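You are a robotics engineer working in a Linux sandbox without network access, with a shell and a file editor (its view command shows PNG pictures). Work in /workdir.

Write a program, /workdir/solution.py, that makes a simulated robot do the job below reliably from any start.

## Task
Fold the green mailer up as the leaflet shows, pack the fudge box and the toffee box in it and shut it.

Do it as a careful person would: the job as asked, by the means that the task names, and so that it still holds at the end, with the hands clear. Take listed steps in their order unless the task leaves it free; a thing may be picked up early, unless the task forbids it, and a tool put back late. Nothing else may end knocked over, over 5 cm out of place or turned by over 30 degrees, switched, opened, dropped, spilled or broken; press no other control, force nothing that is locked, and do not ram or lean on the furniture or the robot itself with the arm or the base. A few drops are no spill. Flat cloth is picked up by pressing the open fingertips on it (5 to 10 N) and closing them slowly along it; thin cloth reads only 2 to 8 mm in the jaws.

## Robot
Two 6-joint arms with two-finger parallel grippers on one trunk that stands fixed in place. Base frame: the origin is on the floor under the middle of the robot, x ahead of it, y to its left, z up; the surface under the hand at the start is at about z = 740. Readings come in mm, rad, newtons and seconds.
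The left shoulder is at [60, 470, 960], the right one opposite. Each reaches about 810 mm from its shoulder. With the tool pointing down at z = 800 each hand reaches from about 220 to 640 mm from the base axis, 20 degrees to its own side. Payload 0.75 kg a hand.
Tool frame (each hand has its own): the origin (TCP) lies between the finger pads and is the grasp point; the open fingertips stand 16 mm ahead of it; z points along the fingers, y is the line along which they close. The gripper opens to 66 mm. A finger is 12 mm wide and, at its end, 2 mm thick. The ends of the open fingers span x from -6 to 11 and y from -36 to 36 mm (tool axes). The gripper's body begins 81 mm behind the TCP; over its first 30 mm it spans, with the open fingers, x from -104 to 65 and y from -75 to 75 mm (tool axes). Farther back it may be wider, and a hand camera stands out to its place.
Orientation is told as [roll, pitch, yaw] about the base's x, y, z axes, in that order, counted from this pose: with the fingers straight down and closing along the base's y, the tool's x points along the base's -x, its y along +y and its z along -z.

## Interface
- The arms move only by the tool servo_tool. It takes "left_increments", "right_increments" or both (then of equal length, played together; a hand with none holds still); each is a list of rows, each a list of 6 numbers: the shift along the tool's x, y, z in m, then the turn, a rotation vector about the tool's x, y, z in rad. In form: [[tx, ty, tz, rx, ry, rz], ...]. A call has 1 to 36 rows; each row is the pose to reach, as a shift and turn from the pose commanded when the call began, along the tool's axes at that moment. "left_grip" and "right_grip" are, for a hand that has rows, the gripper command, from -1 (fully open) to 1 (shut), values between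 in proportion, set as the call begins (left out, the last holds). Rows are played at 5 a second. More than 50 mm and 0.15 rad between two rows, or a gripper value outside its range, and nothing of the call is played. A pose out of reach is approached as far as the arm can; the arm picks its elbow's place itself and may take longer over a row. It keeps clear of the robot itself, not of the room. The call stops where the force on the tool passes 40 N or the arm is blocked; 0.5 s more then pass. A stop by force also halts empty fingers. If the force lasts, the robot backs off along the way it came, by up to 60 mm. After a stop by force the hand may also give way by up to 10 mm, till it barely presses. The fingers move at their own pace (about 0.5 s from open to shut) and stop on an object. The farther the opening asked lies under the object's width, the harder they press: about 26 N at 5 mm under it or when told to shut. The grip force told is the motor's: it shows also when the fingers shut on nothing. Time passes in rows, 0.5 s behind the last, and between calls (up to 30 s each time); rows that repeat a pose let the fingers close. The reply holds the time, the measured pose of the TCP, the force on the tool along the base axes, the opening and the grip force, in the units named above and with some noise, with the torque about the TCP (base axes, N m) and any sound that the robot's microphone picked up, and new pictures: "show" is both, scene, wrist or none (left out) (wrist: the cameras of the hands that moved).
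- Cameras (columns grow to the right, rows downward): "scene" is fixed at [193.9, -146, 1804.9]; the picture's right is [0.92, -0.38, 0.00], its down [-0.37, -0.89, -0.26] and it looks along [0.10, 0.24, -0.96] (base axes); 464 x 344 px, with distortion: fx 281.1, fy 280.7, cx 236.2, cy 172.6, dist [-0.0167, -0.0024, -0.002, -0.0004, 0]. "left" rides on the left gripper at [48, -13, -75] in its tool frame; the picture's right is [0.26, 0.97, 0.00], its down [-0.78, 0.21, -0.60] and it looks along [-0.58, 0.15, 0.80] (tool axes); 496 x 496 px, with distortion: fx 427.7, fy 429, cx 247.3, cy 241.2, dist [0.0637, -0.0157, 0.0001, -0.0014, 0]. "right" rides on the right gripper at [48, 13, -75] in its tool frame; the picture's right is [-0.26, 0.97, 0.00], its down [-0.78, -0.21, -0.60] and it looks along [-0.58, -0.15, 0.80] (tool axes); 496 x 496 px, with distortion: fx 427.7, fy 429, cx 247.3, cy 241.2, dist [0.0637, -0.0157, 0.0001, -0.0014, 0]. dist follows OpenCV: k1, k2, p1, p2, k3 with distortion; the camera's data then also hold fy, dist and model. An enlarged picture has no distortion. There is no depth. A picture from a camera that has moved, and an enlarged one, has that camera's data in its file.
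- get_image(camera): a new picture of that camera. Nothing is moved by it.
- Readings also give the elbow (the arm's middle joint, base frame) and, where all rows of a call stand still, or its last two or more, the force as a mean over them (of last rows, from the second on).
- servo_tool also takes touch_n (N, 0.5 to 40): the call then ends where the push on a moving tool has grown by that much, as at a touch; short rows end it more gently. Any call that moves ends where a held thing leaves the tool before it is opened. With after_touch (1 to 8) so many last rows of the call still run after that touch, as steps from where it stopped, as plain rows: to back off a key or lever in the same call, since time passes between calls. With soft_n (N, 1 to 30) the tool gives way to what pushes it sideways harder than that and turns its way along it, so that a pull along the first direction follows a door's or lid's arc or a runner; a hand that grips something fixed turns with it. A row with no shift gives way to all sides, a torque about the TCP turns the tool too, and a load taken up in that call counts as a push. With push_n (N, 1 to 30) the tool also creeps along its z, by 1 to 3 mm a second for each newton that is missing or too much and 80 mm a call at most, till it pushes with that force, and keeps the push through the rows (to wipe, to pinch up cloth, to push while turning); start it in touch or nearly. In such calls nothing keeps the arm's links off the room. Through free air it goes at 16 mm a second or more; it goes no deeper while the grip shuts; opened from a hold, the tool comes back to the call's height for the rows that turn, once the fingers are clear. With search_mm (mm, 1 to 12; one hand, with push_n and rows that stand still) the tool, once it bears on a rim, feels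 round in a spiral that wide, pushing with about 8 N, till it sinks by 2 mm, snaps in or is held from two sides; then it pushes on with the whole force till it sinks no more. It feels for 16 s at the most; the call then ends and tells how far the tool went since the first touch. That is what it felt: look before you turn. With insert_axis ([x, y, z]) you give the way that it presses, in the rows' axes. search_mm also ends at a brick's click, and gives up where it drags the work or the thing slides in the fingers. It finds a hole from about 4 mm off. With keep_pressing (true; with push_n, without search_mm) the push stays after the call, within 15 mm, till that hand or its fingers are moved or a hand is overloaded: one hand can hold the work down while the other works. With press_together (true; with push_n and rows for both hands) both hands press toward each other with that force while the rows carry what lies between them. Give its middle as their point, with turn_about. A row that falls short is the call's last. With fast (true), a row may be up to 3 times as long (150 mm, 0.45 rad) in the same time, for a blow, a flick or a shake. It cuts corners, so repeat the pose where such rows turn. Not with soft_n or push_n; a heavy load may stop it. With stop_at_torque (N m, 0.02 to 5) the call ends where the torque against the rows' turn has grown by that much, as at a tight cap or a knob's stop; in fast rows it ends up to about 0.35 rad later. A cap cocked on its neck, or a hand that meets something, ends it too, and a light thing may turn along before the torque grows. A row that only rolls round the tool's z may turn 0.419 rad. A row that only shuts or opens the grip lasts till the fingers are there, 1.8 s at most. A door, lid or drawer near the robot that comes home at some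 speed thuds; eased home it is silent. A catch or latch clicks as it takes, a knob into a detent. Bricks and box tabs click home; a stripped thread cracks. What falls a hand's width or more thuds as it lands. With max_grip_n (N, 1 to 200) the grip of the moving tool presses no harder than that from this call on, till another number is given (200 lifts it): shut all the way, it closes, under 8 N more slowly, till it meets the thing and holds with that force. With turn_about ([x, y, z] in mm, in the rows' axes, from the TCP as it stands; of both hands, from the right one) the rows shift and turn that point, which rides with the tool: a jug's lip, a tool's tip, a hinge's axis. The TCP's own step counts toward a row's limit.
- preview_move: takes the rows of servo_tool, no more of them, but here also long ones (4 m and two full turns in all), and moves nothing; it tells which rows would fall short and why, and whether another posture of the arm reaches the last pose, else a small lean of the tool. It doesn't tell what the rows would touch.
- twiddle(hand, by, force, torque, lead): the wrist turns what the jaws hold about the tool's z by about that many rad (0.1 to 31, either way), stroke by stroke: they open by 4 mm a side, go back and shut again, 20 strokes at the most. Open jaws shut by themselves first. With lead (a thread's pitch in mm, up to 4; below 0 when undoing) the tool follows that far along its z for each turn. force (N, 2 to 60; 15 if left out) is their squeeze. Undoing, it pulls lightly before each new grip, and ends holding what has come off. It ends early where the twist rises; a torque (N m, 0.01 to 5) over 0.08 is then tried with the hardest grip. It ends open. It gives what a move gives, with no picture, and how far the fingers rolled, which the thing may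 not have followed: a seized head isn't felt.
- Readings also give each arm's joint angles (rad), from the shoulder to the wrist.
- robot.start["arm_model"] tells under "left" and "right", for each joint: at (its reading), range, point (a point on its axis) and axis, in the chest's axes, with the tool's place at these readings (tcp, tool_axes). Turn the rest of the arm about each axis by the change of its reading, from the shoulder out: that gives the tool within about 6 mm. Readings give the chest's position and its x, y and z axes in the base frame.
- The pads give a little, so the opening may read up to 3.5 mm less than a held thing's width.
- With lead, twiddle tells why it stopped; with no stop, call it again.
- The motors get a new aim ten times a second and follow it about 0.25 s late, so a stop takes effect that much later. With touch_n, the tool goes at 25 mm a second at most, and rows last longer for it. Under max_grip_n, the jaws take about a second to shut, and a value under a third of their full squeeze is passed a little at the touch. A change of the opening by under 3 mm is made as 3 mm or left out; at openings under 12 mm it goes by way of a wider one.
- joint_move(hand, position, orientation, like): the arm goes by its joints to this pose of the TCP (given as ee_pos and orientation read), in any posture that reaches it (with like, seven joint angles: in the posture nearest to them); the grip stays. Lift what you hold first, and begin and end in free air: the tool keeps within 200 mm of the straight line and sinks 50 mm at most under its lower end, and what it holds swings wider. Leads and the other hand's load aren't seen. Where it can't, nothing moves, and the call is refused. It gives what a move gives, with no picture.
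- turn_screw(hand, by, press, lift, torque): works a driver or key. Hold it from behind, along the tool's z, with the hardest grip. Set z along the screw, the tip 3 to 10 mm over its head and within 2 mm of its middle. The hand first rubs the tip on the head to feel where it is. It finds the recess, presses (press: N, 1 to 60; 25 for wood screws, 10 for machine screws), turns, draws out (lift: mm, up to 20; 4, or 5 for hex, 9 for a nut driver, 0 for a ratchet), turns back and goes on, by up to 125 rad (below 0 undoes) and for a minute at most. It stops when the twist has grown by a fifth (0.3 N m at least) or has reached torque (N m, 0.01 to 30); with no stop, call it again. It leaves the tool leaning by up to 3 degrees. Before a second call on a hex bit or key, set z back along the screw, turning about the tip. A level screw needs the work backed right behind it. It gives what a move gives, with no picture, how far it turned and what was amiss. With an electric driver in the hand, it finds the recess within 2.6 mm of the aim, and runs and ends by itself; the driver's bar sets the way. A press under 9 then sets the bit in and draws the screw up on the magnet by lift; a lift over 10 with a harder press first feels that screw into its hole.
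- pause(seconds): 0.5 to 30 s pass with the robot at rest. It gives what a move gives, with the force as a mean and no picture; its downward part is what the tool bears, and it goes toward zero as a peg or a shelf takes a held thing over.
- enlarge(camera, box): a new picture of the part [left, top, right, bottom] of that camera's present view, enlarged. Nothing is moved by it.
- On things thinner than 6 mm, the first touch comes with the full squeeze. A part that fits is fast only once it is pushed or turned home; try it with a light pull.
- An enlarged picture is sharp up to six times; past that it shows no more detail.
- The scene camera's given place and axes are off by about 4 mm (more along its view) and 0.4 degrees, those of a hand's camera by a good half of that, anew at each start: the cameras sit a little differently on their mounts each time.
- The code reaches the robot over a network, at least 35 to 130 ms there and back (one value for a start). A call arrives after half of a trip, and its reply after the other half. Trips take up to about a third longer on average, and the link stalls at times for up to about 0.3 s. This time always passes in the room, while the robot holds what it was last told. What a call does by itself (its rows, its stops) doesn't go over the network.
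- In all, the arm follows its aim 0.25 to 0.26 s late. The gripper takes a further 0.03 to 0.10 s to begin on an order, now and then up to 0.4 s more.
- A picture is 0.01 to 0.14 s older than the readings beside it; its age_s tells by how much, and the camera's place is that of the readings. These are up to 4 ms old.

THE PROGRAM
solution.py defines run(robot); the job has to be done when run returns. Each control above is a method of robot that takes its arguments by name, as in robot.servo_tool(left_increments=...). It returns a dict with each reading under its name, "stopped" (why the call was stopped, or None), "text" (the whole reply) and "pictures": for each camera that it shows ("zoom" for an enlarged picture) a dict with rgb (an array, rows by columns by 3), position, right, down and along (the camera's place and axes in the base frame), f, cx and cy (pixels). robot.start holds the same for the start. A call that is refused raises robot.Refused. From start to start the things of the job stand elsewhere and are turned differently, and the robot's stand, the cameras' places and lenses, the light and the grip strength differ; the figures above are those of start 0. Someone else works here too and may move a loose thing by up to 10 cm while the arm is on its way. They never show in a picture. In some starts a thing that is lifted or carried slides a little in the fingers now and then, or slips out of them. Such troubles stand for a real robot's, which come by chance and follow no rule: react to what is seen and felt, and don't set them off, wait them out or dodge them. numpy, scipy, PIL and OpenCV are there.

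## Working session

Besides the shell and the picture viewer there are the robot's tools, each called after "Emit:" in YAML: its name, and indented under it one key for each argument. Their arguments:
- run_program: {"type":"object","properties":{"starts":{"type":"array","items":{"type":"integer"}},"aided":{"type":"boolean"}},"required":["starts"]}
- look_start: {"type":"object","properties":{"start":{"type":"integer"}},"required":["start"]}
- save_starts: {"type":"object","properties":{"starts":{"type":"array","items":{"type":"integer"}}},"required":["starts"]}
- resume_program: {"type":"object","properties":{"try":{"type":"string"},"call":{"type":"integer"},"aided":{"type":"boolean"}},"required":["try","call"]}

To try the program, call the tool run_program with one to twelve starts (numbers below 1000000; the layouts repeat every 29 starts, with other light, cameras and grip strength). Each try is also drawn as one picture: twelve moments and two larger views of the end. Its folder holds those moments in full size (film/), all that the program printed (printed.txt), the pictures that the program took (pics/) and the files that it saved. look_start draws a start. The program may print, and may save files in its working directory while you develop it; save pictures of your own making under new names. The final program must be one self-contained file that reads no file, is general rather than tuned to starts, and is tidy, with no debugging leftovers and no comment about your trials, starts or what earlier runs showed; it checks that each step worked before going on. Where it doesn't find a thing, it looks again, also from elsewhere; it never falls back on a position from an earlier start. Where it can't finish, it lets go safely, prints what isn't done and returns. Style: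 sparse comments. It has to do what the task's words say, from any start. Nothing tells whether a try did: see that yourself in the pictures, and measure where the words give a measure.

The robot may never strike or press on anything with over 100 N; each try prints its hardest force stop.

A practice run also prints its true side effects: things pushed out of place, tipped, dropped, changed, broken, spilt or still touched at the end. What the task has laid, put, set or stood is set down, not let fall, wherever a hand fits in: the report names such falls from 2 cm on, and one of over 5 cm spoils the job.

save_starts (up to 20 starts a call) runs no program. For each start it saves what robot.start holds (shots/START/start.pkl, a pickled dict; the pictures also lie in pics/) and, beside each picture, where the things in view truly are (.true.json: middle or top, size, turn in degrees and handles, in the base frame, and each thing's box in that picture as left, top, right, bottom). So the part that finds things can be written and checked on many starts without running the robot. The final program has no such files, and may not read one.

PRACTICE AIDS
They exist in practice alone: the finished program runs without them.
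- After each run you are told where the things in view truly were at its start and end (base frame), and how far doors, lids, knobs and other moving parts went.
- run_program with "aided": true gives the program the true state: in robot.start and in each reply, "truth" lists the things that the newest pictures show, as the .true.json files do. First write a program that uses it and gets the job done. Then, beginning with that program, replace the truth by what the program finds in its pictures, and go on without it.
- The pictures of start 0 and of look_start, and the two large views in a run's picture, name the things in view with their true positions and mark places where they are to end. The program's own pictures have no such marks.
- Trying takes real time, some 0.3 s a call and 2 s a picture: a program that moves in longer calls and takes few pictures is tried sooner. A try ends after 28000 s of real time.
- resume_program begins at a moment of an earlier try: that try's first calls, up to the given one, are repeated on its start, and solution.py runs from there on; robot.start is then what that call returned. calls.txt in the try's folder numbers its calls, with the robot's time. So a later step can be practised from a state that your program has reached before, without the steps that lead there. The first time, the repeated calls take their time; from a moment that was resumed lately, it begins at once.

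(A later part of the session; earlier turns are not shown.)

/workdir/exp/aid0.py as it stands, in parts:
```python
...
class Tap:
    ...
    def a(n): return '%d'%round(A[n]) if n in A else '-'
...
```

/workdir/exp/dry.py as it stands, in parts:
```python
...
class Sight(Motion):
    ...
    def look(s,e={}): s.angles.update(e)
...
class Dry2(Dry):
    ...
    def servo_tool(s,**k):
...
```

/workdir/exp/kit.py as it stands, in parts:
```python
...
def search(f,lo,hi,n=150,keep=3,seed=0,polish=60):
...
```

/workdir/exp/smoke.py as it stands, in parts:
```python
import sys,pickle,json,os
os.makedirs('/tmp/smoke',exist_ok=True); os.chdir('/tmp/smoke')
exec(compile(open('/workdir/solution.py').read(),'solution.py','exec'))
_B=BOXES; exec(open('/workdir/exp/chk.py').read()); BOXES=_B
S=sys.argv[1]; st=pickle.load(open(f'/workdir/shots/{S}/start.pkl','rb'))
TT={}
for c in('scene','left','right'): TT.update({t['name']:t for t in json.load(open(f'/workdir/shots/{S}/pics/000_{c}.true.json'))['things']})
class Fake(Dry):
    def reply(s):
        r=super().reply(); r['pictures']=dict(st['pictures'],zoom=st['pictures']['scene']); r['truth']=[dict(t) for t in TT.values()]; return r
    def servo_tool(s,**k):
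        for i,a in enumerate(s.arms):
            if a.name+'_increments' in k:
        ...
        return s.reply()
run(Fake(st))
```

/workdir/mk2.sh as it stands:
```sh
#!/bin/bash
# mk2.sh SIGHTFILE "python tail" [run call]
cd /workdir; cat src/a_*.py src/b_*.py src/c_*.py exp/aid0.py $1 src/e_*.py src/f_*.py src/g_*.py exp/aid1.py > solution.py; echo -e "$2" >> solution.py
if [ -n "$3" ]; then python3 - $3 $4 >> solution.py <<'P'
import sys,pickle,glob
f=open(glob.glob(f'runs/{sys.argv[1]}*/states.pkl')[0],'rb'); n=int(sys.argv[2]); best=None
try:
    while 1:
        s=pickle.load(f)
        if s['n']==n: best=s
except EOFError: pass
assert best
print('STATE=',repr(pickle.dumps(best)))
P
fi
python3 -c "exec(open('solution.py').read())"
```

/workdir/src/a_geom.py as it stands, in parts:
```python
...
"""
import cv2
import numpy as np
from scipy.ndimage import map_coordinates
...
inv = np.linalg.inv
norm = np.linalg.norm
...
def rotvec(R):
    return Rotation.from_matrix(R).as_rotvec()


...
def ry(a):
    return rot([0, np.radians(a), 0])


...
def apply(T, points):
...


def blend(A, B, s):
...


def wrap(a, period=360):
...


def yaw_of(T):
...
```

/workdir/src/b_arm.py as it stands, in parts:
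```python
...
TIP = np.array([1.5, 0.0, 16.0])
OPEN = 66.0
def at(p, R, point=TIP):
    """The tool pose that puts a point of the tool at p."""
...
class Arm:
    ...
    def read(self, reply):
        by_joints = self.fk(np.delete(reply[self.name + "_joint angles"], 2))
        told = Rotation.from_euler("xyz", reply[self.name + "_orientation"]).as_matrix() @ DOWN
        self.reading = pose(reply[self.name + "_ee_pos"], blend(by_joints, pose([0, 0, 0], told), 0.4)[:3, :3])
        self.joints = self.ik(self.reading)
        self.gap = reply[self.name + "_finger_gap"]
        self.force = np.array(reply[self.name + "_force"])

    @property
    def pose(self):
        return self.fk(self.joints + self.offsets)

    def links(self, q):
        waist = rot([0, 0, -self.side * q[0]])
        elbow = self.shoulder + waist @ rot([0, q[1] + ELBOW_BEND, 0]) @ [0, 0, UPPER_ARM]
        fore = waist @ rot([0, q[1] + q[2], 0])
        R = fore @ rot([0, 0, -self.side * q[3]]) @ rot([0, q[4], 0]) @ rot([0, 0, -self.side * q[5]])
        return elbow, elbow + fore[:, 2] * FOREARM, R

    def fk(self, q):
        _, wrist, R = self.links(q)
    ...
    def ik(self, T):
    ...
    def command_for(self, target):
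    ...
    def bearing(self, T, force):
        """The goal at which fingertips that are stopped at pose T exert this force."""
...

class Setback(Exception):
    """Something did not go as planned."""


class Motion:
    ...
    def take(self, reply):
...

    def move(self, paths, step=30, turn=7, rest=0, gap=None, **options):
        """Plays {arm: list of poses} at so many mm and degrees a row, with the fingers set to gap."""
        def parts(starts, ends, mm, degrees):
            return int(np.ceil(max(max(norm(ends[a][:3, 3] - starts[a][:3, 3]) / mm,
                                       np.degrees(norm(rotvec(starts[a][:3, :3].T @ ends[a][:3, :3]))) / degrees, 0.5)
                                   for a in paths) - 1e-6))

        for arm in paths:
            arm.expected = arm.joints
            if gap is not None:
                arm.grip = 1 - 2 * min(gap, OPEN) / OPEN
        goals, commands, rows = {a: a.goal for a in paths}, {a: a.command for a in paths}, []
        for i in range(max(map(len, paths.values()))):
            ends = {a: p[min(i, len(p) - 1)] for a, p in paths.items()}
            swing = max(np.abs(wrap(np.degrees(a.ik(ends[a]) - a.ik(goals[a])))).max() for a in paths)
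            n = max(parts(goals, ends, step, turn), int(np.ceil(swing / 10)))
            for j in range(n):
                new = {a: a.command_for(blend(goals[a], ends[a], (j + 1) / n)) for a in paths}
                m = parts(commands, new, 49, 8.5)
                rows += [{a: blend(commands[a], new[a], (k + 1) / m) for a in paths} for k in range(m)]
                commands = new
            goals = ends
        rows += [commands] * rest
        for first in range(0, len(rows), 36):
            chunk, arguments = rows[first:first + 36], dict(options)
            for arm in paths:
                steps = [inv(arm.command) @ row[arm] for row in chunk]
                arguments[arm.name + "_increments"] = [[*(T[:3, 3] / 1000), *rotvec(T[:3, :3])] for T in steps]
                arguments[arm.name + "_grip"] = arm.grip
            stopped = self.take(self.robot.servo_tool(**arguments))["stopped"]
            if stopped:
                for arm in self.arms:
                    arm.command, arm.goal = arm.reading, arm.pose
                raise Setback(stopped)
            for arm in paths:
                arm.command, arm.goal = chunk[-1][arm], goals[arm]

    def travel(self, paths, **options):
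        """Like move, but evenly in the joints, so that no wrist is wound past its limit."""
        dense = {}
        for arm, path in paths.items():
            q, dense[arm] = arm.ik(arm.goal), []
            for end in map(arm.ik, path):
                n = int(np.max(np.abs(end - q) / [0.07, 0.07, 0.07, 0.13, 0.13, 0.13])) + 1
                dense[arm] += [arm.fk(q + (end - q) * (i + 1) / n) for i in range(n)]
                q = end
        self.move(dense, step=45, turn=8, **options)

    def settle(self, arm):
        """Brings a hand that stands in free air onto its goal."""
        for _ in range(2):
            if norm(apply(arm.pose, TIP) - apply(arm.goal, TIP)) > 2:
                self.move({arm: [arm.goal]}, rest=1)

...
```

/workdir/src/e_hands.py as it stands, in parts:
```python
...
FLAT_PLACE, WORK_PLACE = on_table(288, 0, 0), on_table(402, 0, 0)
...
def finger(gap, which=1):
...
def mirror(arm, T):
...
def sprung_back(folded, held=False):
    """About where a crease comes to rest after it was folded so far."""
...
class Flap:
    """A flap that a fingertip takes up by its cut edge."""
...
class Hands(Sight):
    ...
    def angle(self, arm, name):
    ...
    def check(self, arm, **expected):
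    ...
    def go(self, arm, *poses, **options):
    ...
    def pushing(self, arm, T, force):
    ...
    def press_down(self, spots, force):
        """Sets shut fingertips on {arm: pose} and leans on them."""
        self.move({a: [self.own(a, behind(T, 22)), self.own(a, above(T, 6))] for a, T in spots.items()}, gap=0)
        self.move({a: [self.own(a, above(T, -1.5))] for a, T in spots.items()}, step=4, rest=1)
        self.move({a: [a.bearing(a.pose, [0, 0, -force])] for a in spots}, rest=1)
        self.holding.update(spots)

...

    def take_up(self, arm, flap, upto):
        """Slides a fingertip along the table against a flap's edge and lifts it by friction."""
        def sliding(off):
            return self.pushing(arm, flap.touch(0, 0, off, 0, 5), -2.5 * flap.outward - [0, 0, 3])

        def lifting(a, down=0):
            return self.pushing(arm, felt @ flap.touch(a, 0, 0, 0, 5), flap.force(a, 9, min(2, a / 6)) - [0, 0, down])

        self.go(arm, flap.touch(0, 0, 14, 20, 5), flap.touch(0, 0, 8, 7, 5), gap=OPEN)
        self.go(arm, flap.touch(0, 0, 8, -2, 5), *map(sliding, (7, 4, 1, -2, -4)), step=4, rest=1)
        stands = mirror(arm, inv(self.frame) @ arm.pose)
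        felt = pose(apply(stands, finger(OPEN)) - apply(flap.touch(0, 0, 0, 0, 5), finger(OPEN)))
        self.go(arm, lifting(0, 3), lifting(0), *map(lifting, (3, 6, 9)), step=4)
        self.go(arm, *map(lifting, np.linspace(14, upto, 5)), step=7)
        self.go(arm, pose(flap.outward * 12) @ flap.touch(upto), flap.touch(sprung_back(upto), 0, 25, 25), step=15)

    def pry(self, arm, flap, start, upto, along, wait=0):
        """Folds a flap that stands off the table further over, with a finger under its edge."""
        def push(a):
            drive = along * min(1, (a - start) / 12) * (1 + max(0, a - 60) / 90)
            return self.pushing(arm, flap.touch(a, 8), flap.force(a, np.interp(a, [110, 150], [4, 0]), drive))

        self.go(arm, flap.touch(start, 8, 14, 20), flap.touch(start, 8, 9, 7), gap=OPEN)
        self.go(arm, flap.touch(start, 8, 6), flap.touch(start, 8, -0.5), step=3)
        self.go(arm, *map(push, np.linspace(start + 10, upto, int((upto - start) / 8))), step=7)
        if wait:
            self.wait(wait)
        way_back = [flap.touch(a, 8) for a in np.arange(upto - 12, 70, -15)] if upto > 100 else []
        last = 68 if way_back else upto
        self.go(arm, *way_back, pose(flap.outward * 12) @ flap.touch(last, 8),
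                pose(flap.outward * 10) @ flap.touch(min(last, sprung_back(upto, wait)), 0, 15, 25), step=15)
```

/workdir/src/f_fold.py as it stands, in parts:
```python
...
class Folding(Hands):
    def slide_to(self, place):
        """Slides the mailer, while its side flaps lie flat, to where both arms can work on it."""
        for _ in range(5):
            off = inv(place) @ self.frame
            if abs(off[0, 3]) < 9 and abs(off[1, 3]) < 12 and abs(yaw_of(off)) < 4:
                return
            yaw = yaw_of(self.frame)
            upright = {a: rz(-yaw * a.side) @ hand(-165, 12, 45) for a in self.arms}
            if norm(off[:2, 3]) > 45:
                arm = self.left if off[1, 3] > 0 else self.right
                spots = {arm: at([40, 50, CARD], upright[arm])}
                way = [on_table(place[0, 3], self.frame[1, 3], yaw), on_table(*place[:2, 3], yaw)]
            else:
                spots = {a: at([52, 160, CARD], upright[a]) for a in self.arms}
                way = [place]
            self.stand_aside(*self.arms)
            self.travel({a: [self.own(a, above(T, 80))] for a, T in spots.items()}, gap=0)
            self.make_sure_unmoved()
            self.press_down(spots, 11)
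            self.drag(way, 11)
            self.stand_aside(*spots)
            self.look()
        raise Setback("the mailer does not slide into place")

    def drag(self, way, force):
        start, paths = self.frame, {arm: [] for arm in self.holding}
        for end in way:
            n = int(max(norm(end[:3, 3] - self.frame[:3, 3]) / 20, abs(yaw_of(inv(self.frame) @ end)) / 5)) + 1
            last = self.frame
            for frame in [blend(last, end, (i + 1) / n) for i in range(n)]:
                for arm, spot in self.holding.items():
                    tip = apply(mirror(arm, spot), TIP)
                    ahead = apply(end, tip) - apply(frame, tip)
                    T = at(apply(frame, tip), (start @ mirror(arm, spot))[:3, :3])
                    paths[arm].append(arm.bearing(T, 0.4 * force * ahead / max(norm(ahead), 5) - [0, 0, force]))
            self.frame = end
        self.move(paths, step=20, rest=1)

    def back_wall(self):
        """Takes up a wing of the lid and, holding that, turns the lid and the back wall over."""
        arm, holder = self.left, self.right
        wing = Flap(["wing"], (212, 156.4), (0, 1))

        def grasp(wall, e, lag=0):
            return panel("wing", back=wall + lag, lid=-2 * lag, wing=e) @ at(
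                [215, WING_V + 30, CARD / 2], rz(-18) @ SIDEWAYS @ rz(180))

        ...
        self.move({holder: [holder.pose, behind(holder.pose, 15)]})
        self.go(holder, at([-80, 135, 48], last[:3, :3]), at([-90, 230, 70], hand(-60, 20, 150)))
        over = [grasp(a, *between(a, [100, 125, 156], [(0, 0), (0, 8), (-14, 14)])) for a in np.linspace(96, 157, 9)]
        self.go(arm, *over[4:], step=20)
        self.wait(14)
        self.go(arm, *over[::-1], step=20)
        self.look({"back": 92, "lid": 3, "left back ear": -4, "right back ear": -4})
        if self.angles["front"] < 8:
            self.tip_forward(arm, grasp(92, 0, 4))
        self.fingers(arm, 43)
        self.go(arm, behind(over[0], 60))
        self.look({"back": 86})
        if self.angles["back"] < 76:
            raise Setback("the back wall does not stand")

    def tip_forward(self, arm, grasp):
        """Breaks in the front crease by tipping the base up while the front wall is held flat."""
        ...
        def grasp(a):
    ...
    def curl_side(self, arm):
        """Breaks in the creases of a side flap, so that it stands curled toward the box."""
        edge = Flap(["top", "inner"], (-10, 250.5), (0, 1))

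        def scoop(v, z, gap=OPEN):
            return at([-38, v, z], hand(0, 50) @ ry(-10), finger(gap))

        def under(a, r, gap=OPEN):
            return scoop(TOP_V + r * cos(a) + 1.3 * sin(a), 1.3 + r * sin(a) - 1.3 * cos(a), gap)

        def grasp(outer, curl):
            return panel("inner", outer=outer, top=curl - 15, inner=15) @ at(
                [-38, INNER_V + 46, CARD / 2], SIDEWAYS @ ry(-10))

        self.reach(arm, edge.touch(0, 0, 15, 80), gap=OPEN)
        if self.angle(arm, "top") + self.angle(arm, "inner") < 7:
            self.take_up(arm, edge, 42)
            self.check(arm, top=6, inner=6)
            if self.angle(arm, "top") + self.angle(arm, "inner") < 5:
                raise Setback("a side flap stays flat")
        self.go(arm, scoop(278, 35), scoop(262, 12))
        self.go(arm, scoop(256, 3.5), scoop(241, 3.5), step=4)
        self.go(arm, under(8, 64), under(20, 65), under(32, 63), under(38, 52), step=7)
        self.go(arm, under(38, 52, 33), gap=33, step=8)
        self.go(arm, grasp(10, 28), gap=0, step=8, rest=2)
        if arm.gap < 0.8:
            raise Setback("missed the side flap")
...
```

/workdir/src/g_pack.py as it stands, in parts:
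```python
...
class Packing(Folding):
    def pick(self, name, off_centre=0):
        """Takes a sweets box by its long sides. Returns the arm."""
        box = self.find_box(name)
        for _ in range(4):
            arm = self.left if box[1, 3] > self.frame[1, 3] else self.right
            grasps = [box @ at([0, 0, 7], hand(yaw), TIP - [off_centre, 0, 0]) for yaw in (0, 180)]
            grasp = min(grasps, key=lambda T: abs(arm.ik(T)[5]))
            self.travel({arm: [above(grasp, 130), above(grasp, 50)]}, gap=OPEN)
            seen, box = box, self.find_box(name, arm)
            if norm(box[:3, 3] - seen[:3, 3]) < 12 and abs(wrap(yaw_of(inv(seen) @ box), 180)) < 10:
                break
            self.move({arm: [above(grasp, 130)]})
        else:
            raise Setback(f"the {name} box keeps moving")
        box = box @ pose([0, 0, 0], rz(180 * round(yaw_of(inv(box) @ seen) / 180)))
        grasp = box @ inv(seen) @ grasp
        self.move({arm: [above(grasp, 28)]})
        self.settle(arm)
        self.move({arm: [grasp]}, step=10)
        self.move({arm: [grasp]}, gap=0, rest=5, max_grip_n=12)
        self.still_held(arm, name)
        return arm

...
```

```bash
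cd /workdir && python3 - <<'P'
import re
def sub(f,a,b):
    s=open(f).read(); assert s.count(a)==1,(f,a,s.count(a)); open(f,'w').write(s.replace(a,b))
sub('src/a_geom.py','import cv2\n','import re\n\nimport cv2\n')
s=open('src/b_arm.py').read()
i=s.index('    def move(self'); j=s.index('    def travel(self')
s=s[:i]+'''    def move(self, paths, step=30, turn=7, rest=0, gap=None, **options):
        """Plays {arm: list of poses} at so many mm and degrees a row, with the fingers set to gap."""
        for arm in paths:
            arm.expected = arm.joints
            if gap is not None:
                arm.grip = 1 - 2 * min(gap, OPEN) / OPEN
        goals, rows = {a: a.goal for a in paths}, []
        for i in range(max(map(len, paths.values()))):
            ends = {a: p[min(i, len(p) - 1)] for a, p in paths.items()}
            swing = max(np.abs(wrap(np.degrees(a.ik(ends[a]) - a.ik(goals[a])))).max() for a in paths)
            rows += [{a: a.command_for(T) for a, T in row.items()}
                     for row in divided(goals, ends, step, turn, int(np.ceil(swing / 10)))]
            goals = ends
        self.play(rows + rows[-1:] * rest, options)
        for arm in paths:
            arm.goal = goals[arm]

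    def play(self, rows, options):
        starts = [{a: a.command for a in rows[0]}] + rows
        rows = [row for a, b in zip(starts, rows) for row in divided(a, b, 49, 8.5)]
        for first in range(0, len(rows), 36):
            chunk, arguments = rows[first:first + 36], dict(options)
            for arm in chunk[0]:
                steps = [inv(arm.command) @ row[arm] for row in chunk]
                arguments[arm.name + "_increments"] = [[*(T[:3, 3] / 1000), *rotvec(T[:3, :3])] for T in steps]
                arguments[arm.name + "_grip"] = arm.grip
            stopped = self.take(self.robot.servo_tool(**arguments))["stopped"]
            if stopped:
                return self.recover(stopped, rows[first:], options)
            for arm in chunk[0]:
                arm.command = chunk[-1][arm]

    def recover(self, stopped, rows, options):
        """A stop makes both arms go slack. Card that merely springs off a finger is no reason to give up."""
        commands = {arm: arm.command for arm in self.arms}
        for arm in self.arms:
            arm.command = arm.reading
        row = re.search(r"row (\\d+)", stopped)
        if "left the tool" in stopped and row and all(arm.gap > 0.8 for arm in rows[0] if arm.name + " hand" in stopped):
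            return self.play([{**commands, **r} for r in rows[min(int(row[1]), len(rows)) - 1:]], options)
        for arm in self.arms:
            arm.goal = arm.pose
        raise Setback(stopped)

'''+s[j:]
s=s.replace('''class Setback(''','''def divided(starts, ends, mm, degrees, least=1):
    """Even rows from {arm: pose} to {arm: pose}."""
    ways = [inv(starts[a]) @ ends[a] for a in ends]
    n = max(max(norm(T[:3, 3]) / mm, np.degrees(norm(rotvec(T[:3, :3]))) / degrees, least, 1) for T in ways)
    n = int(np.ceil(n - 1e-6))
    return [{a: blend(starts[a], ends[a], (i + 1) / n) for a in ends} for i in range(n)]


class Setback(''')
s=s.replace('''    def links(self''','''    @property
    def tip(self):
        return apply(self.pose, TIP)

    def links(self''')
s=s.replace("norm(apply(arm.pose, TIP) - apply(arm.goal, TIP))","norm(arm.tip - apply(arm.goal, TIP))")
open('src/b_arm.py','w').write(s)

sub('src/e_hands.py','''        self.move({a: [a.bearing(a.pose, [0, 0, -force])] for a in spots}, rest=1)
''','''        for _ in range(4):
            heights = {a: a.tip[2] for a in spots}
            self.move({a: [a.bearing(a.pose, [0, 0, -force])] for a in spots}, rest=1)
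            if all(a.tip[2] > z - 1.5 for a, z in heights.items()):
                break
''')
s=open('src/e_hands.py').read()
i=s.index('    def take_up(self'); j=s.index('    def pry(self')
s=s[:i]+'''    def take_up(self, arm, flap, upto):
        """Slides a fingertip along the table against a flap's edge and lifts it by friction."""
        def touch(a, off=0, up=0):
            return flap.touch(a, 0, off, up, 5)

        def felt():
            return apply(mirror(arm, inv(self.frame) @ arm.pose), finger(OPEN)) - apply(touch(0), finger(OPEN))

        def lifting(a, down=0):
            force = flap.force(a, np.interp(a, [15, 45], [9, 4]), min(2, a / 6)) - [0, 0, down]
            return self.pushing(arm, pose(edge) @ touch(a), force)

        for margin in (12, 17, 22):
            self.go(arm, touch(0, margin + 4, 20), touch(0, margin, 8), gap=OPEN)
            self.go(arm, touch(0, margin, 0), self.pushing(arm, touch(0, margin, -2), [0, 0, -2]), step=4, rest=1)
            table = felt()[2]
            self.go(arm, *[self.pushing(arm, touch(0, off, table - 1.5), -2.5 * flap.outward - [0, 0, 3])
                           for off in np.linspace(margin - 2, -4, 6)], step=4, rest=1)
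            edge = felt()
            if edge[2] < table + 1.6:
                break
            self.go(arm, touch(0, 0, 12), step=8)
        self.go(arm, lifting(0, 3), lifting(0), *map(lifting, (3, 6, 9)), step=4)
        self.go(arm, *map(lifting, np.linspace(14, upto, upto // 7)), step=7)
        self.go(arm, pose(flap.outward * 12) @ flap.touch(upto), flap.touch(sprung_back(upto), 0, 25, 25), step=15)

'''+s[j:]
open('src/e_hands.py','w').write(s)

s=open('src/f_fold.py').read()
i=s.index('    def drag(self'); j=s.index('    def back_wall(self')
s=s[:i]+'''    def drag(self, way, force):
        """The arms trail under the friction, so each stretch aims further by what the last one fell short."""
        spots = {a: (apply(inv(self.frame), a.tip), a.pose[:3, :3]) for a in self.holding}
        ahead = {a: np.zeros(3) for a in spots}
        for end in way + way[-1:] * 2:
            for row in divided({0: self.frame}, {0: end}, 40, 10):
                self.frame = row[0]
                aims = {a: [*apply(self.frame, tip)[:2], a.tip[2]] for a, (tip, _) in spots.items()}
                self.move({a: [a.bearing(at(aims[a] + ahead[a], R), [0, 0, -force])] for a, (_, R) in spots.items()},
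                          step=15, rest=1)
                ahead = {a: np.clip(ahead[a] + 0.8 * (aims[a] - a.tip), -14, 14) * [1, 1, 0] for a in spots}

    def carry(self, arm, place):
        """Moves the mailer by the part that this hand grips."""
        for _ in range(3):
            self.look()
            if self.lies_at(place, 0.5):
                return
            self.move({arm: [place @ inv(self.frame) @ arm.goal]}, step=10, turn=3, rest=1)
            self.frame = place

'''+s[j:]
s=s.replace('''    def slide_to(self, place):''','''    def lies_at(self, place, slack=1.0):
        off = inv(place) @ self.frame
        return np.all(np.abs([*off[:2, 3], yaw_of(off)]) < slack * np.array([9, 12, 4]))

    def slide_to(self, place):''')
s=s.replace('''            off = inv(place) @ self.frame
            if abs(off[0, 3]) < 9 and abs(off[1, 3]) < 12 and abs(yaw_of(off)) < 4:
                return
            yaw = yaw_of(self.frame)
''','''            if self.lies_at(place):
                return
            off, yaw = inv(place) @ self.frame, yaw_of(self.frame)
''')
s=s.replace("for _ in range(5):\n            if self.lies_at","for _ in range(7):\n            if self.lies_at")
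s=s.replace('''            self.tip_forward(arm, grasp(92, 0, 4))
''','''            self.tip_forward(arm, grasp(92, 0, 4))
        self.carry(arm, WORK_PLACE)
''')
s=s.replace('''self.angle(arm, "inner") < 7:
            self.take_up(arm, edge, 42)
            self.check(arm, top=6, inner=6)
            if self.angle(arm, "top") + self.angle(arm, "inner") < 5:''','''self.angle(arm, "inner") < 12:
            self.take_up(arm, edge, 70)
            self.check(arm, top=9, inner=9)
            if self.angle(arm, "top") + self.angle(arm, "inner") < 6:''')
s=s.replace('edge = Flap(["top", "inner"], (-10, 250.5), (0, 1))','edge = Flap(["top", "inner"], (-12, 250.5), (0, 1), ry(-8))')
open('src/f_fold.py','w').write(s)
P
python3 exp/dry.py 15 8 10 2>&1 | cut -c1-200
```

```text
== 8 the right side wall 370 0
curl_side:259  1366 r.rail~hand:9
side_wall:281  1426 r.big~lid:8 r.big~tuck:10 r.big~Rwing:8
side_wall:285  1428 r.big~lid:8 r.big~Rwing:8
side_wall:285  1431 r.big~lid:8 r.big~Rwing:8
side_wall:285  1434 r.big~lid:8 r.big~Rwing:8
side_wall:285  1436 r.rail~Rinner:5 r.big~lid:7 r.big~Rwing:7
side_wall:285  1438 r.rail~Rinner:0 r.big~lid:7 r.big~Rwing:7
side_wall:286  1442 r.rail~Rinner:2 r.big~lid:7 r.big~Rwing:7
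side_wall:290  1446 r.rail~Rinner:2 r.big~lid:7 r.big~tuck:9 r.big~Rwing:7
side_wall:291  1448 r.big~tuck:9
side_wall:293  1450 r.big~lid:8 r.big~tuck:8
side_wall:294  1453 r.big~lid:8 r.big~tuck:8
side_wall:295  1456 r.big~lid:8 r.big~tuck:8
== 9 leaning the lid back 463 354
lid_back:223  1590 l.rail~lid:0 l.rail~tuck:0 l.rail~Lwing:0 l.body~lid:2 l.body~tuck:0 l.body~Lwing:4 l.cam~lid:0
lid_back:224  1598 l.rail~lid:0 l.rail~tuck:0 l.rail~Lwing:0 l.body~tuck:0 l.cam~lid:8
== 10 the left side wall 497 354
curl_side:259  1747 l.rail~hand:9
side_wall:285  1817 l.rail~Linner:4
side_wall:285  1819 l.rail~Linner:0
side_wall:286  1823 l.rail~Linner:2
side_wall:290  1827 l.rail~Linner:2
571.8999999999999 233
```

```bash
cd /workdir && ./mk2.sh exp/stub.py "LAST=99;TRIES=2;WATCH=(8,9,10,11,12,13,14,15,16)" && timeout 500 python3 exp/smoke.py 15; tail -5 /tmp/smoke/log.txt | cut -c1-300
```

```text
gave up at laying out the work
#392    (296,-104,21.4) F- B0 l- t- |e0,0 s0,0,0 w0 |e0,0 s0,0,0 w-
#410    (296,-104,21.4) F- B0 l- t- |e0,0 s0,0,0 w0 |e0,0 s0,0,0 w-
#410 SETBACK laying out the work | the mailer does not slide into place [([188.6, 305.2, 141.7], [0, 0, 0], 66.0), ([5.7, -160.1, 149.3], [0, 0, 0], 2)]
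#413    (296,-104,21.4) F- B0 l- t- |e0,0 s0,0,0 w0 |e0,0 s0,0,0 w-
#427    (296,-104,21.4) F- B0 l- t- |e0,0 s0,0,0 w0 |e0,0 s0,0,0 w-
```

```bash
cd /workdir && python3 exp/dry.py 15 16 16 2>&1 | tail -12 | cut -c1-160
```

```text
== 16 shutting the lid 766 0
tuck_in:136  2677 l.cam~tuck:4
tuck_in:137  2683 l.rail~lid:8 l.rail~Lwing:10 l.cam~tuck:1
tuck_in:139  2685 l.rail~lid:8 l.rail~Lwing:8 l.cam~tuck:0
tuck_in:139  2687 l.rail~lid:8 l.rail~Lwing:8 l.cam~tuck:0
tuck_in:139  2690 l.rail~lid:8 l.rail~Lwing:7 l.cam~tuck:0 l.cam~Lwing:8
tuck_in:139  2691 l.rail~lid:8 l.rail~Lwing:7 l.cam~tuck:0 l.cam~Lwing:6
tuck_in:140  2704 l.rail~lid:8 l.rail~Lwing:7 l.cam~tuck:0 l.cam~Lwing:8
833.5000000000005 329
```

Emit:
run_program:
  starts: [0,2,15,18]
  aided: true

```text
start 0: the program ran to its end; ended at 1012 s after 901 calls; force stops 0; side effects: none; picture: runs/068_start0/film.png
truly, at the start (base frame, mm): green mailer middle [302.0, 195.0, 741.0], turned -84.0 degrees; fudge box middle [382.0, 495.0, 751.0], turned 18.0 degrees; green mailer inside top [306.0, 196.0, 743.0], turned -84.0 degrees; toffee box middle [359.0, -255.0, 750.0], turned -170.0 degrees; green mailer left inner wall middle [280.0, 412.0, 741.0], turned to 0.0 degrees (shut 90.0, open 0.0); green mailer right wall top middle [320.0, 15.0, 741.0], turned to 0.0 degrees (shut 90.0, open 0.0); green mailer right inner wall middle [324.0, -22.0, 741.0], turned to 0.0 degrees (shut 90.0, open 0.0); green mailer left wall top middle [284.0, 375.0, 741.0], turned to 0.0 degrees (shut 90.0, open 0.0); green mailer right outer wall middle [317.0, 53.0, 741.0], turned to 0.0 degrees (shut 90.0, open 0.0); green mailer left back ear middle [388.0, 340.0, 741.0], turned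 to 0.0 degrees (shut 90.0, open 0.0); green mailer right back ear middle [415.0, 71.0, 741.0], turned to 0.0 degrees (shut 90.0, open 0.0); green mailer left outer wall middle [288.0, 338.0, 741.0], turned to 0.0 degrees (shut 90.0, open 0.0); green mailer right front ear middle [217.0, 51.0, 741.0], turned to -0.0 degrees (shut 90.0, open 0.0); green mailer left lid wing middle [491.0, 338.0, 741.0], turned to 0.0 degrees (shut 90.0, open 0.0); green mailer right lid wing middle [515.0, 93.0, 741.0], turned to 0.0 degrees (shut 90.0, open 0.0); green mailer left front ear middle [190.0, 320.0, 741.0], turned to -0.0 degrees (shut 90.0, open 0.0)
truly, at the end (base frame, mm): green mailer middle [394.0, -4.0, 741.0], turned -91.0 degrees; green mailer right wall top middle [392.0, -109.0, 811.0], turned to 82.2 degrees (shut 90.0, open 0.0); green mailer left wall top middle [396.0, 101.0, 811.0], turned to 81.4 degrees (shut 90.0, open 0.0); green mailer right outer wall middle [392.0, -113.0, 776.0], turned to 89.7 degrees (shut 90.0, open 0.0); green mailer right front ear middle [355.0, -108.0, 775.0], turned to 89.6 degrees (shut 90.0, open 0.0); green mailer right inner wall middle [392.0, -105.0, 777.0], turned to 97.2 degrees (shut 90.0, open 0.0); green mailer right lid wing middle [392.0, -99.0, 782.0], turned to 94.3 degrees (shut 90.0, open 0.0); green mailer left outer wall middle [396.0, 104.0, 776.0], turned to 89.7 degrees (shut 90.0, open 0.0); green mailer left inner wall middle [396.0, 97.0, 778.0], turned to 98.0 degrees (shut 90.0, open 0.0); green mailer left lid wing middle [396.0, 91.0, 782.0], turned to 93.4 degrees (shut 90.0, open 0.0); green mailer lid middle [394.0, -4.0, 808.0], turned to 90.9 degrees (shut 90.0, open 0.0); green mailer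 front wall middle [327.0, -3.0, 776.0], turned to 89.2 degrees (shut 90.0, open 0.0); green mailer tuck flap middle [330.0, -3.0, 775.0], turned to 88.7 degrees (shut 90.0, open 0.0); green mailer back wall middle [460.0, -5.0, 776.0], turned to 91.1 degrees (shut 90.0, open 0.0)
truly, parts that move: green mailer left inner wall turns from 90 (shut) to 0 (open) degrees: 0 at the start, 0 to 104.3 on the way, 98 at the end; green mailer right wall top turns from 90 (shut) to 0 (open) degrees: 0 at the start, 0 to 99 on the way, 82.2 at the end; green mailer right inner wall turns from 90 (shut) to 0 (open) degrees: 0 at the start, 0 to 99.6 on the way, 97.2 at the end; green mailer left wall top turns from 90 (shut) to 0 (open) degrees: 0 at the start, 0 to 99.6 on the way, 81.4 at the end; green mailer right outer wall turns from 90 (shut) to 0 (open) degrees: 0 at the start, 0 to 90.3 on the way, 89.7 at the end; green mailer left back ear turns from 90 (shut) to 0 (open) degrees: 0 at the start, -27.8 to 142.3 on the way, 89.6 at the end; green mailer right back ear turns from 90 (shut) to 0 (open) degrees: 0 at the start, -13 to 142.4 on the way, 89.6 at the end; green mailer left outer wall turns from 90 (shut) to 0 (open) degrees: 0 at the start, -0.1 to 90.3 on the way, 89.7 at the end
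done

start 2: the program ran to its end; ended at 1002 s after 897 calls; force stops 0; side effects: none; picture: runs/068_start2/film.png
truly, at the start (base frame, mm): green mailer middle [235.0, 51.0, 741.0], turned -83.0 degrees; fudge box middle [277.0, 442.0, 751.0], turned 49.0 degrees; green mailer inside top [239.0, 51.0, 743.0], turned -83.0 degrees; toffee box middle [271.0, -287.0, 750.0], turned 92.0 degrees; green mailer right back ear middle [351.0, -71.0, 741.0], turned to 0.0 degrees (shut 90.0, open 0.0); green mailer left lid wing middle [420.0, 198.0, 741.0], turned to 0.0 degrees (shut 90.0, open 0.0); green mailer right lid wing middle [450.0, -46.0, 741.0], turned to 0.0 degrees (shut 90.0, open 0.0); green mailer back wall middle [336.0, 63.0, 741.0], turned to -0.0 degrees (shut 90.0, open 0.0); green mailer right outer wall middle [253.0, -91.0, 741.0], turned to 0.0 degrees (shut 90.0, open 0.0); green mailer right wall top middle [257.0, -129.0, 741.0], turned to 0.0 degrees (shut 90.0, open 0.0); green mailer lid middle [434.0, 76.0, 741.0], turned to 0.0 degrees (shut 90.0, open 0.0); green mailer right inner wall middle [262.0, -166.0, 741.0], turned to 0.0 degrees (shut 90.0, open 0.0); green mailer left back ear middle [318.0, 197.0, 741.0], turned to 0.0 degrees (shut 90.0, open 0.0); green mailer tuck flap middle [529.0, 87.0, 741.0], turned to -0.0 degrees (shut 90.0, open 0.0); green mailer right front ear middle [153.0, -95.0, 741.0], turned to -0.0 degrees (shut 90.0, open 0.0); mailer leaflet middle [751.0, 162.0, 873.0], turned -101.0 degrees
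truly, at the end (base frame, mm): green mailer middle [394.0, 4.0, 741.0], turned -92.0 degrees; green mailer left wall top middle [397.0, 109.0, 811.0], turned to 80.5 degrees (shut 90.0, open 0.0); green mailer right wall top middle [390.0, -102.0, 811.0], turned to 90.0 degrees (shut 90.0, open 0.0); green mailer left outer wall middle [397.0, 112.0, 776.0], turned to 89.7 degrees (shut 90.0, open 0.0); green mailer right outer wall middle [390.0, -105.0, 776.0], turned to 89.6 degrees (shut 90.0, open 0.0); green mailer left inner wall middle [397.0, 105.0, 778.0], turned to 98.8 degrees (shut 90.0, open 0.0); green mailer left lid wing middle [397.0, 99.0, 782.0], turned to 94.1 degrees (shut 90.0, open 0.0); green mailer right inner wall middle [390.0, -98.0, 776.0], turned to 89.4 degrees (shut 90.0, open 0.0); green mailer lid middle [394.0, 4.0, 808.0], turned to 90.9 degrees (shut 90.0, open 0.0); green mailer front wall middle [327.0, 6.0, 776.0], turned to 89.2 degrees (shut 90.0, open 0.0); green mailer tuck flap middle [330.0, 6.0, 775.0], turned to 88.7 degrees (shut 90.0, open 0.0); green mailer back wall middle [459.0, 2.0, 776.0], turned to 91.1 degrees (shut 90.0, open 0.0); mailer leaflet middle [751.0, 162.0, 873.0], turned -101.0 degrees
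truly, parts that move: green mailer right back ear turns from 90 (shut) to 0 (open) degrees: 0 at the start, -13.1 to 143.6 on the way, 89.6 at the end; green mailer left lid wing turns from 90 (shut) to 0 (open) degrees: 0 at the start, -10.3 to 157.9 on the way, 94.1 at the end; green mailer right lid wing turns from 90 (shut) to 0 (open) degrees: 0 at the start, 0 to 156.2 on the way, 92.9 at the end; green mailer back wall turns from 90 (shut) to 0 (open) degrees: -0 at the start, -0 to 116.8 on the way, 91.1 at the end; green mailer right outer wall turns from 90 (shut) to 0 (open) degrees: 0 at the start, 0 to 90.3 on the way, 89.6 at the end; green mailer right wall top turns from 90 (shut) to 0 (open) degrees: 0 at the start, 0 to 99.3 on the way, 90 at the end; green mailer lid turns from 90 (shut) to 0 (open) degrees: 0 at the start, -50.2 to 90.9 on the way, 90.9 at the end; green mailer right inner wall turns from 90 (shut) to 0 (open) degrees: 0 at the start, 0 to 106 on the way, 89.4 at the end
done

start 15: the program ran to its end; ended at 1139 s after 1083 calls; force stops 1, the hardest at 45 N; side effects: none; picture: runs/068_start15/film.png
truly, at the start (base frame, mm): green mailer middle [296.0, -104.0, 741.0], turned -68.0 degrees; fudge box middle [388.0, 326.0, 751.0], turned -117.0 degrees; green mailer inside top [300.0, -102.0, 743.0], turned -68.0 degrees; toffee box middle [436.0, -494.0, 750.0], turned 154.0 degrees; green mailer left outer wall middle [244.0, 29.0, 741.0], turned to 0.0 degrees (shut 90.0, open 0.0); green mailer left back ear middle [340.0, 58.0, 741.0], turned to 0.0 degrees (shut 90.0, open 0.0); green mailer left wall top middle [230.0, 64.0, 741.0], turned to 0.0 degrees (shut 90.0, open 0.0); green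 mailer right inner wall middle [376.0, -307.0, 741.0], turned to 0.0 degrees (shut 90.0, open 0.0); green mailer left inner wall middle [216.0, 99.0, 741.0], turned to 0.0 degrees (shut 90.0, open 0.0); green mailer right wall top middle [363.0, -272.0, 741.0], turned to 0.0 degrees (shut 90.0, open 0.0); green mailer right outer wall middle [349.0, -237.0, 741.0], turned to 0.0 degrees (shut 90.0, open 0.0); green mailer back wall middle [391.0, -67.0, 741.0], turned to -0.0 degrees (shut 90.0, open 0.0); green mailer left front ear middle [154.0, -15.0, 741.0], turned to -0.0 degrees (shut 90.0, open 0.0); green mailer left lid wing middle [439.0, 85.0, 741.0], turned to 0.0 degrees (shut 90.0, open 0.0); green mailer right back ear middle [439.0, -193.0, 741.0], turned to 0.0 degrees (shut 90.0, open 0.0); green mailer right front ear middle [253.0, -266.0, 741.0], turned to -0.0 degrees (shut 90.0, open 0.0)
truly, at the end (base frame, mm): green mailer middle [407.0, -4.0, 741.0], turned -98.0 degrees; fudge box middle [392.0, 21.0, 754.0], turned -96.0 degrees; green mailer inside top [411.0, -4.0, 743.0], turned -98.0 degrees; toffee box middle [438.0, -37.0, 753.0], turned -97.0 degrees; green mailer right wall top middle [386.0, -156.0, 796.0], turned to 54.0 degrees (shut 90.0, open 0.0); green mailer right inner wall middle [391.0, -123.0, 807.0], turned to 64.8 degrees (shut 90.0, open 0.0); green mailer right lid wing middle [461.0, -107.0, 881.0], turned to 94.5 degrees (shut 90.0, open 0.0); green mailer right outer wall middle [389.0, -134.0, 767.0], turned to 47.5 degrees (shut 90.0, open 0.0); green mailer right back ear middle [430.0, -115.0, 776.0], turned to 84.8 degrees (shut 90.0, open 0.0); green mailer right front ear middle [355.0, -103.0, 776.0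], turned to 89.9 degrees (shut 90.0, open 0.0); green mailer left front ear middle [382.0, 106.0, 776.0], turned to 89.5 degrees (shut 90.0, open 0.0); green mailer left wall top middle [421.0, 102.0, 811.0], turned to 75.1 degrees (shut 90.0, open 0.0); green mailer left outer wall middle [421.0, 104.0, 776.0], turned to 88.9 degrees (shut 90.0, open 0.0); green mailer left inner wall middle [419.0, 89.0, 780.0], turned to 89.9 degrees (shut 90.0, open 0.0); green mailer left back ear middle [458.0, 96.0, 776.0], turned to 89.5 degrees (shut 90.0, open 0.0); green mailer left lid wing middle [488.0, 90.0, 881.0], turned to 76.3 degrees (shut 90.0, open 0.0)
truly, parts that move: green mailer left outer wall turns from 90 (shut) to 0 (open) degrees: 0 at the start, -0.3 to 91.7 on the way, 88.9 at the end; green mailer left back ear turns from 90 (shut) to 0 (open) degrees: 0 at the start, -26.9 to 143.5 on the way, 89.5 at the end; green mailer left wall top turns from 90 (shut) to 0 (open) degrees: 0 at the start, 0 to 93.2 on the way, 75.1 at the end; green mailer right inner wall turns from 90 (shut) to 0 (open) degrees: 0 at the start, 0 to 110 on the way, 64.8 at the end; green mailer left inner wall turns from 90 (shut) to 0 (open) degrees: 0 at the start, 0 to 110.7 on the way, 89.9 at the end; green mailer right wall top turns from 90 (shut) to 0 (open) degrees: 0 at the start, 0 to 94.7 on the way, 54 at the end; green mailer right outer wall turns from 90 (shut) to 0 (open) degrees: 0 at the start, 0 to 90 on the way, 47.5 at the end; green mailer back wall turns from 90 (shut) to 0 (open) degrees: -0 at the start, -0 to 114.8 on the way, 87.6 at the end
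gave up at shutting the lid

start 18: the program ran to its end; ended at 286 s after 216 calls; force stops 1, the hardest at 43 N; side effects: none; picture: runs/068_start18/film.png
truly, at the start (base frame, mm): green mailer middle [344.0, -173.0, 741.0], turned -119.0 degrees; fudge box middle [378.0, 340.0, 751.0], turned -25.0 degrees; green mailer inside top [347.0, -175.0, 743.0], turned -119.0 degrees; toffee box middle [402.0, -476.0, 750.0], turned 59.0 degrees; green mailer right back ear middle [365.0, -340.0, 741.0], turned to 0.0 degrees (shut 90.0, open 0.0); green mailer right wall top middle [255.0, -331.0, 741.0], turned to 0.0 degrees (shut 90.0, open 0.0); green mailer right lid wing middle [459.0, -379.0, 741.0], turned to 0.0 degrees (shut 90.0, open 0.0); green mailer right outer wall middle [274.0, -298.0, 741.0], turned to 0.0 degrees (shut 90.0, open 0.0); green mailer right inner wall middle [237.0, -363.0, 741.0], turned to 0.0 degrees (shut 90.0, open 0.0); green mailer back wall middle [432.0, -223.0, 741.0], turned to -0.0 degrees (shut 90.0, open 0.0); green mailer left front ear middle [323.0, -7.0, 741.0], turned to -0.0 degrees (shut 90.0, open 0.0); green mailer lid middle [519.0, -271.0, 741.0], turned to 0.0 degrees (shut 90.0, open 0.0); green mailer right front ear middle [191.0, -242.0, 741.0], turned to -0.0 degrees (shut 90.0, open 0.0); green mailer front wall middle [256.0, -124.0, 741.0], turned to 0.0 degrees (shut 90.0, open 0.0); green mailer left outer wall middle [414.0, -48.0, 741.0], turned to 0.0 degrees (shut 90.0, open 0.0); green mailer left wall top middle [432.0, -15.0, 741.0], turned to 0.0 degrees (shut 90.0, open 0.0)
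truly, at the end (base frame, mm): green mailer middle [294.0, -2.0, 742.0], turned -94.0 degrees; fudge box middle [384.0, 449.0, 751.0], turned 1.0 degrees; green mailer inside top [298.0, -2.0, 743.0], turned -94.0 degrees; toffee box middle [401.0, -477.0, 750.0], turned 60.0 degrees; green mailer left inner wall middle [310.0, 216.0, 742.0], turned to 0.0 degrees (shut 90.0, open 0.0); green mailer left wall top middle [308.0, 179.0, 742.0], turned to 0.5 degrees (shut 90.0, open 0.0); green mailer right inner wall middle [278.0, -219.0, 742.0], turned to -0.0 degrees (shut 90.0, open 0.0); green mailer right wall top middle [281.0, -182.0, 742.0], turned to 0.5 degrees (shut 90.0, open 0.0); green mailer right back ear middle [383.0, -144.0, 742.0], turned to 0.0 degrees (shut 90.0, open 0.0); green mailer left outer wall middle [305.0, 141.0, 742.0], turned to 0.0 degrees (shut 90.0, open 0.0); green mailer right outer wall middle [283.0, -144.0, 742.0], turned to 0.0 degrees (shut 90.0, open 0.0); green mailer left back ear middle [404.0, 125.0, 742.0], turned to 0.0 degrees (shut 90.0, open 0.0); green mailer right lid wing middle [486.0, -140.0, 742.0], turned to 0.1 degrees (shut 90.0, open 0.0); green mailer left front ear middle [205.0, 140.0, 742.0], turned to 0.0 degrees (shut 90.0, open 0.0); green mailer left lid wing middle [504.0, 106.0, 742.0], turned to 0.5 degrees (shut 90.0, open 0.0); green mailer right front ear middle [184.0, -129.0, 742.0], turned to 0.0 degrees (shut 90.0, open 0.0)
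truly, parts that move: green mailer right back ear turns from 90 (shut) to 0 (open) degrees: 0 at the start, 0 to 0.1 on the way, 0 at the end; green mailer right wall top turns from 90 (shut) to 0 (open) degrees: 0 at the start, 0 to 0.5 on the way, 0.5 at the end; green mailer right lid wing turns from 90 (shut) to 0 (open) degrees: 0 at the start, 0 to 0.1 on the way, 0.1 at the end; green mailer right outer wall turns from 90 (shut) to 0 (open) degrees: 0 at the start, -0.1 to 0 on the way, 0 at the end; green mailer right inner wall turns from 90 (shut) to 0 (open) degrees: 0 at the start, 0 to 0 on the way, -0 at the end; green mailer back wall turns from 90 (shut) to 0 (open) degrees: -0 at the start, -0 to -0 on the way, -0 at the end; green mailer left front ear turns from 90 (shut) to 0 (open) degrees: -0 at the start, -0 to -0 on the way, 0 at the end; green mailer lid turns from 90 (shut) to 0 (open) degrees: 0 at the start, 0 to 0 on the way, 0 at the end
gave up at the back wall
```

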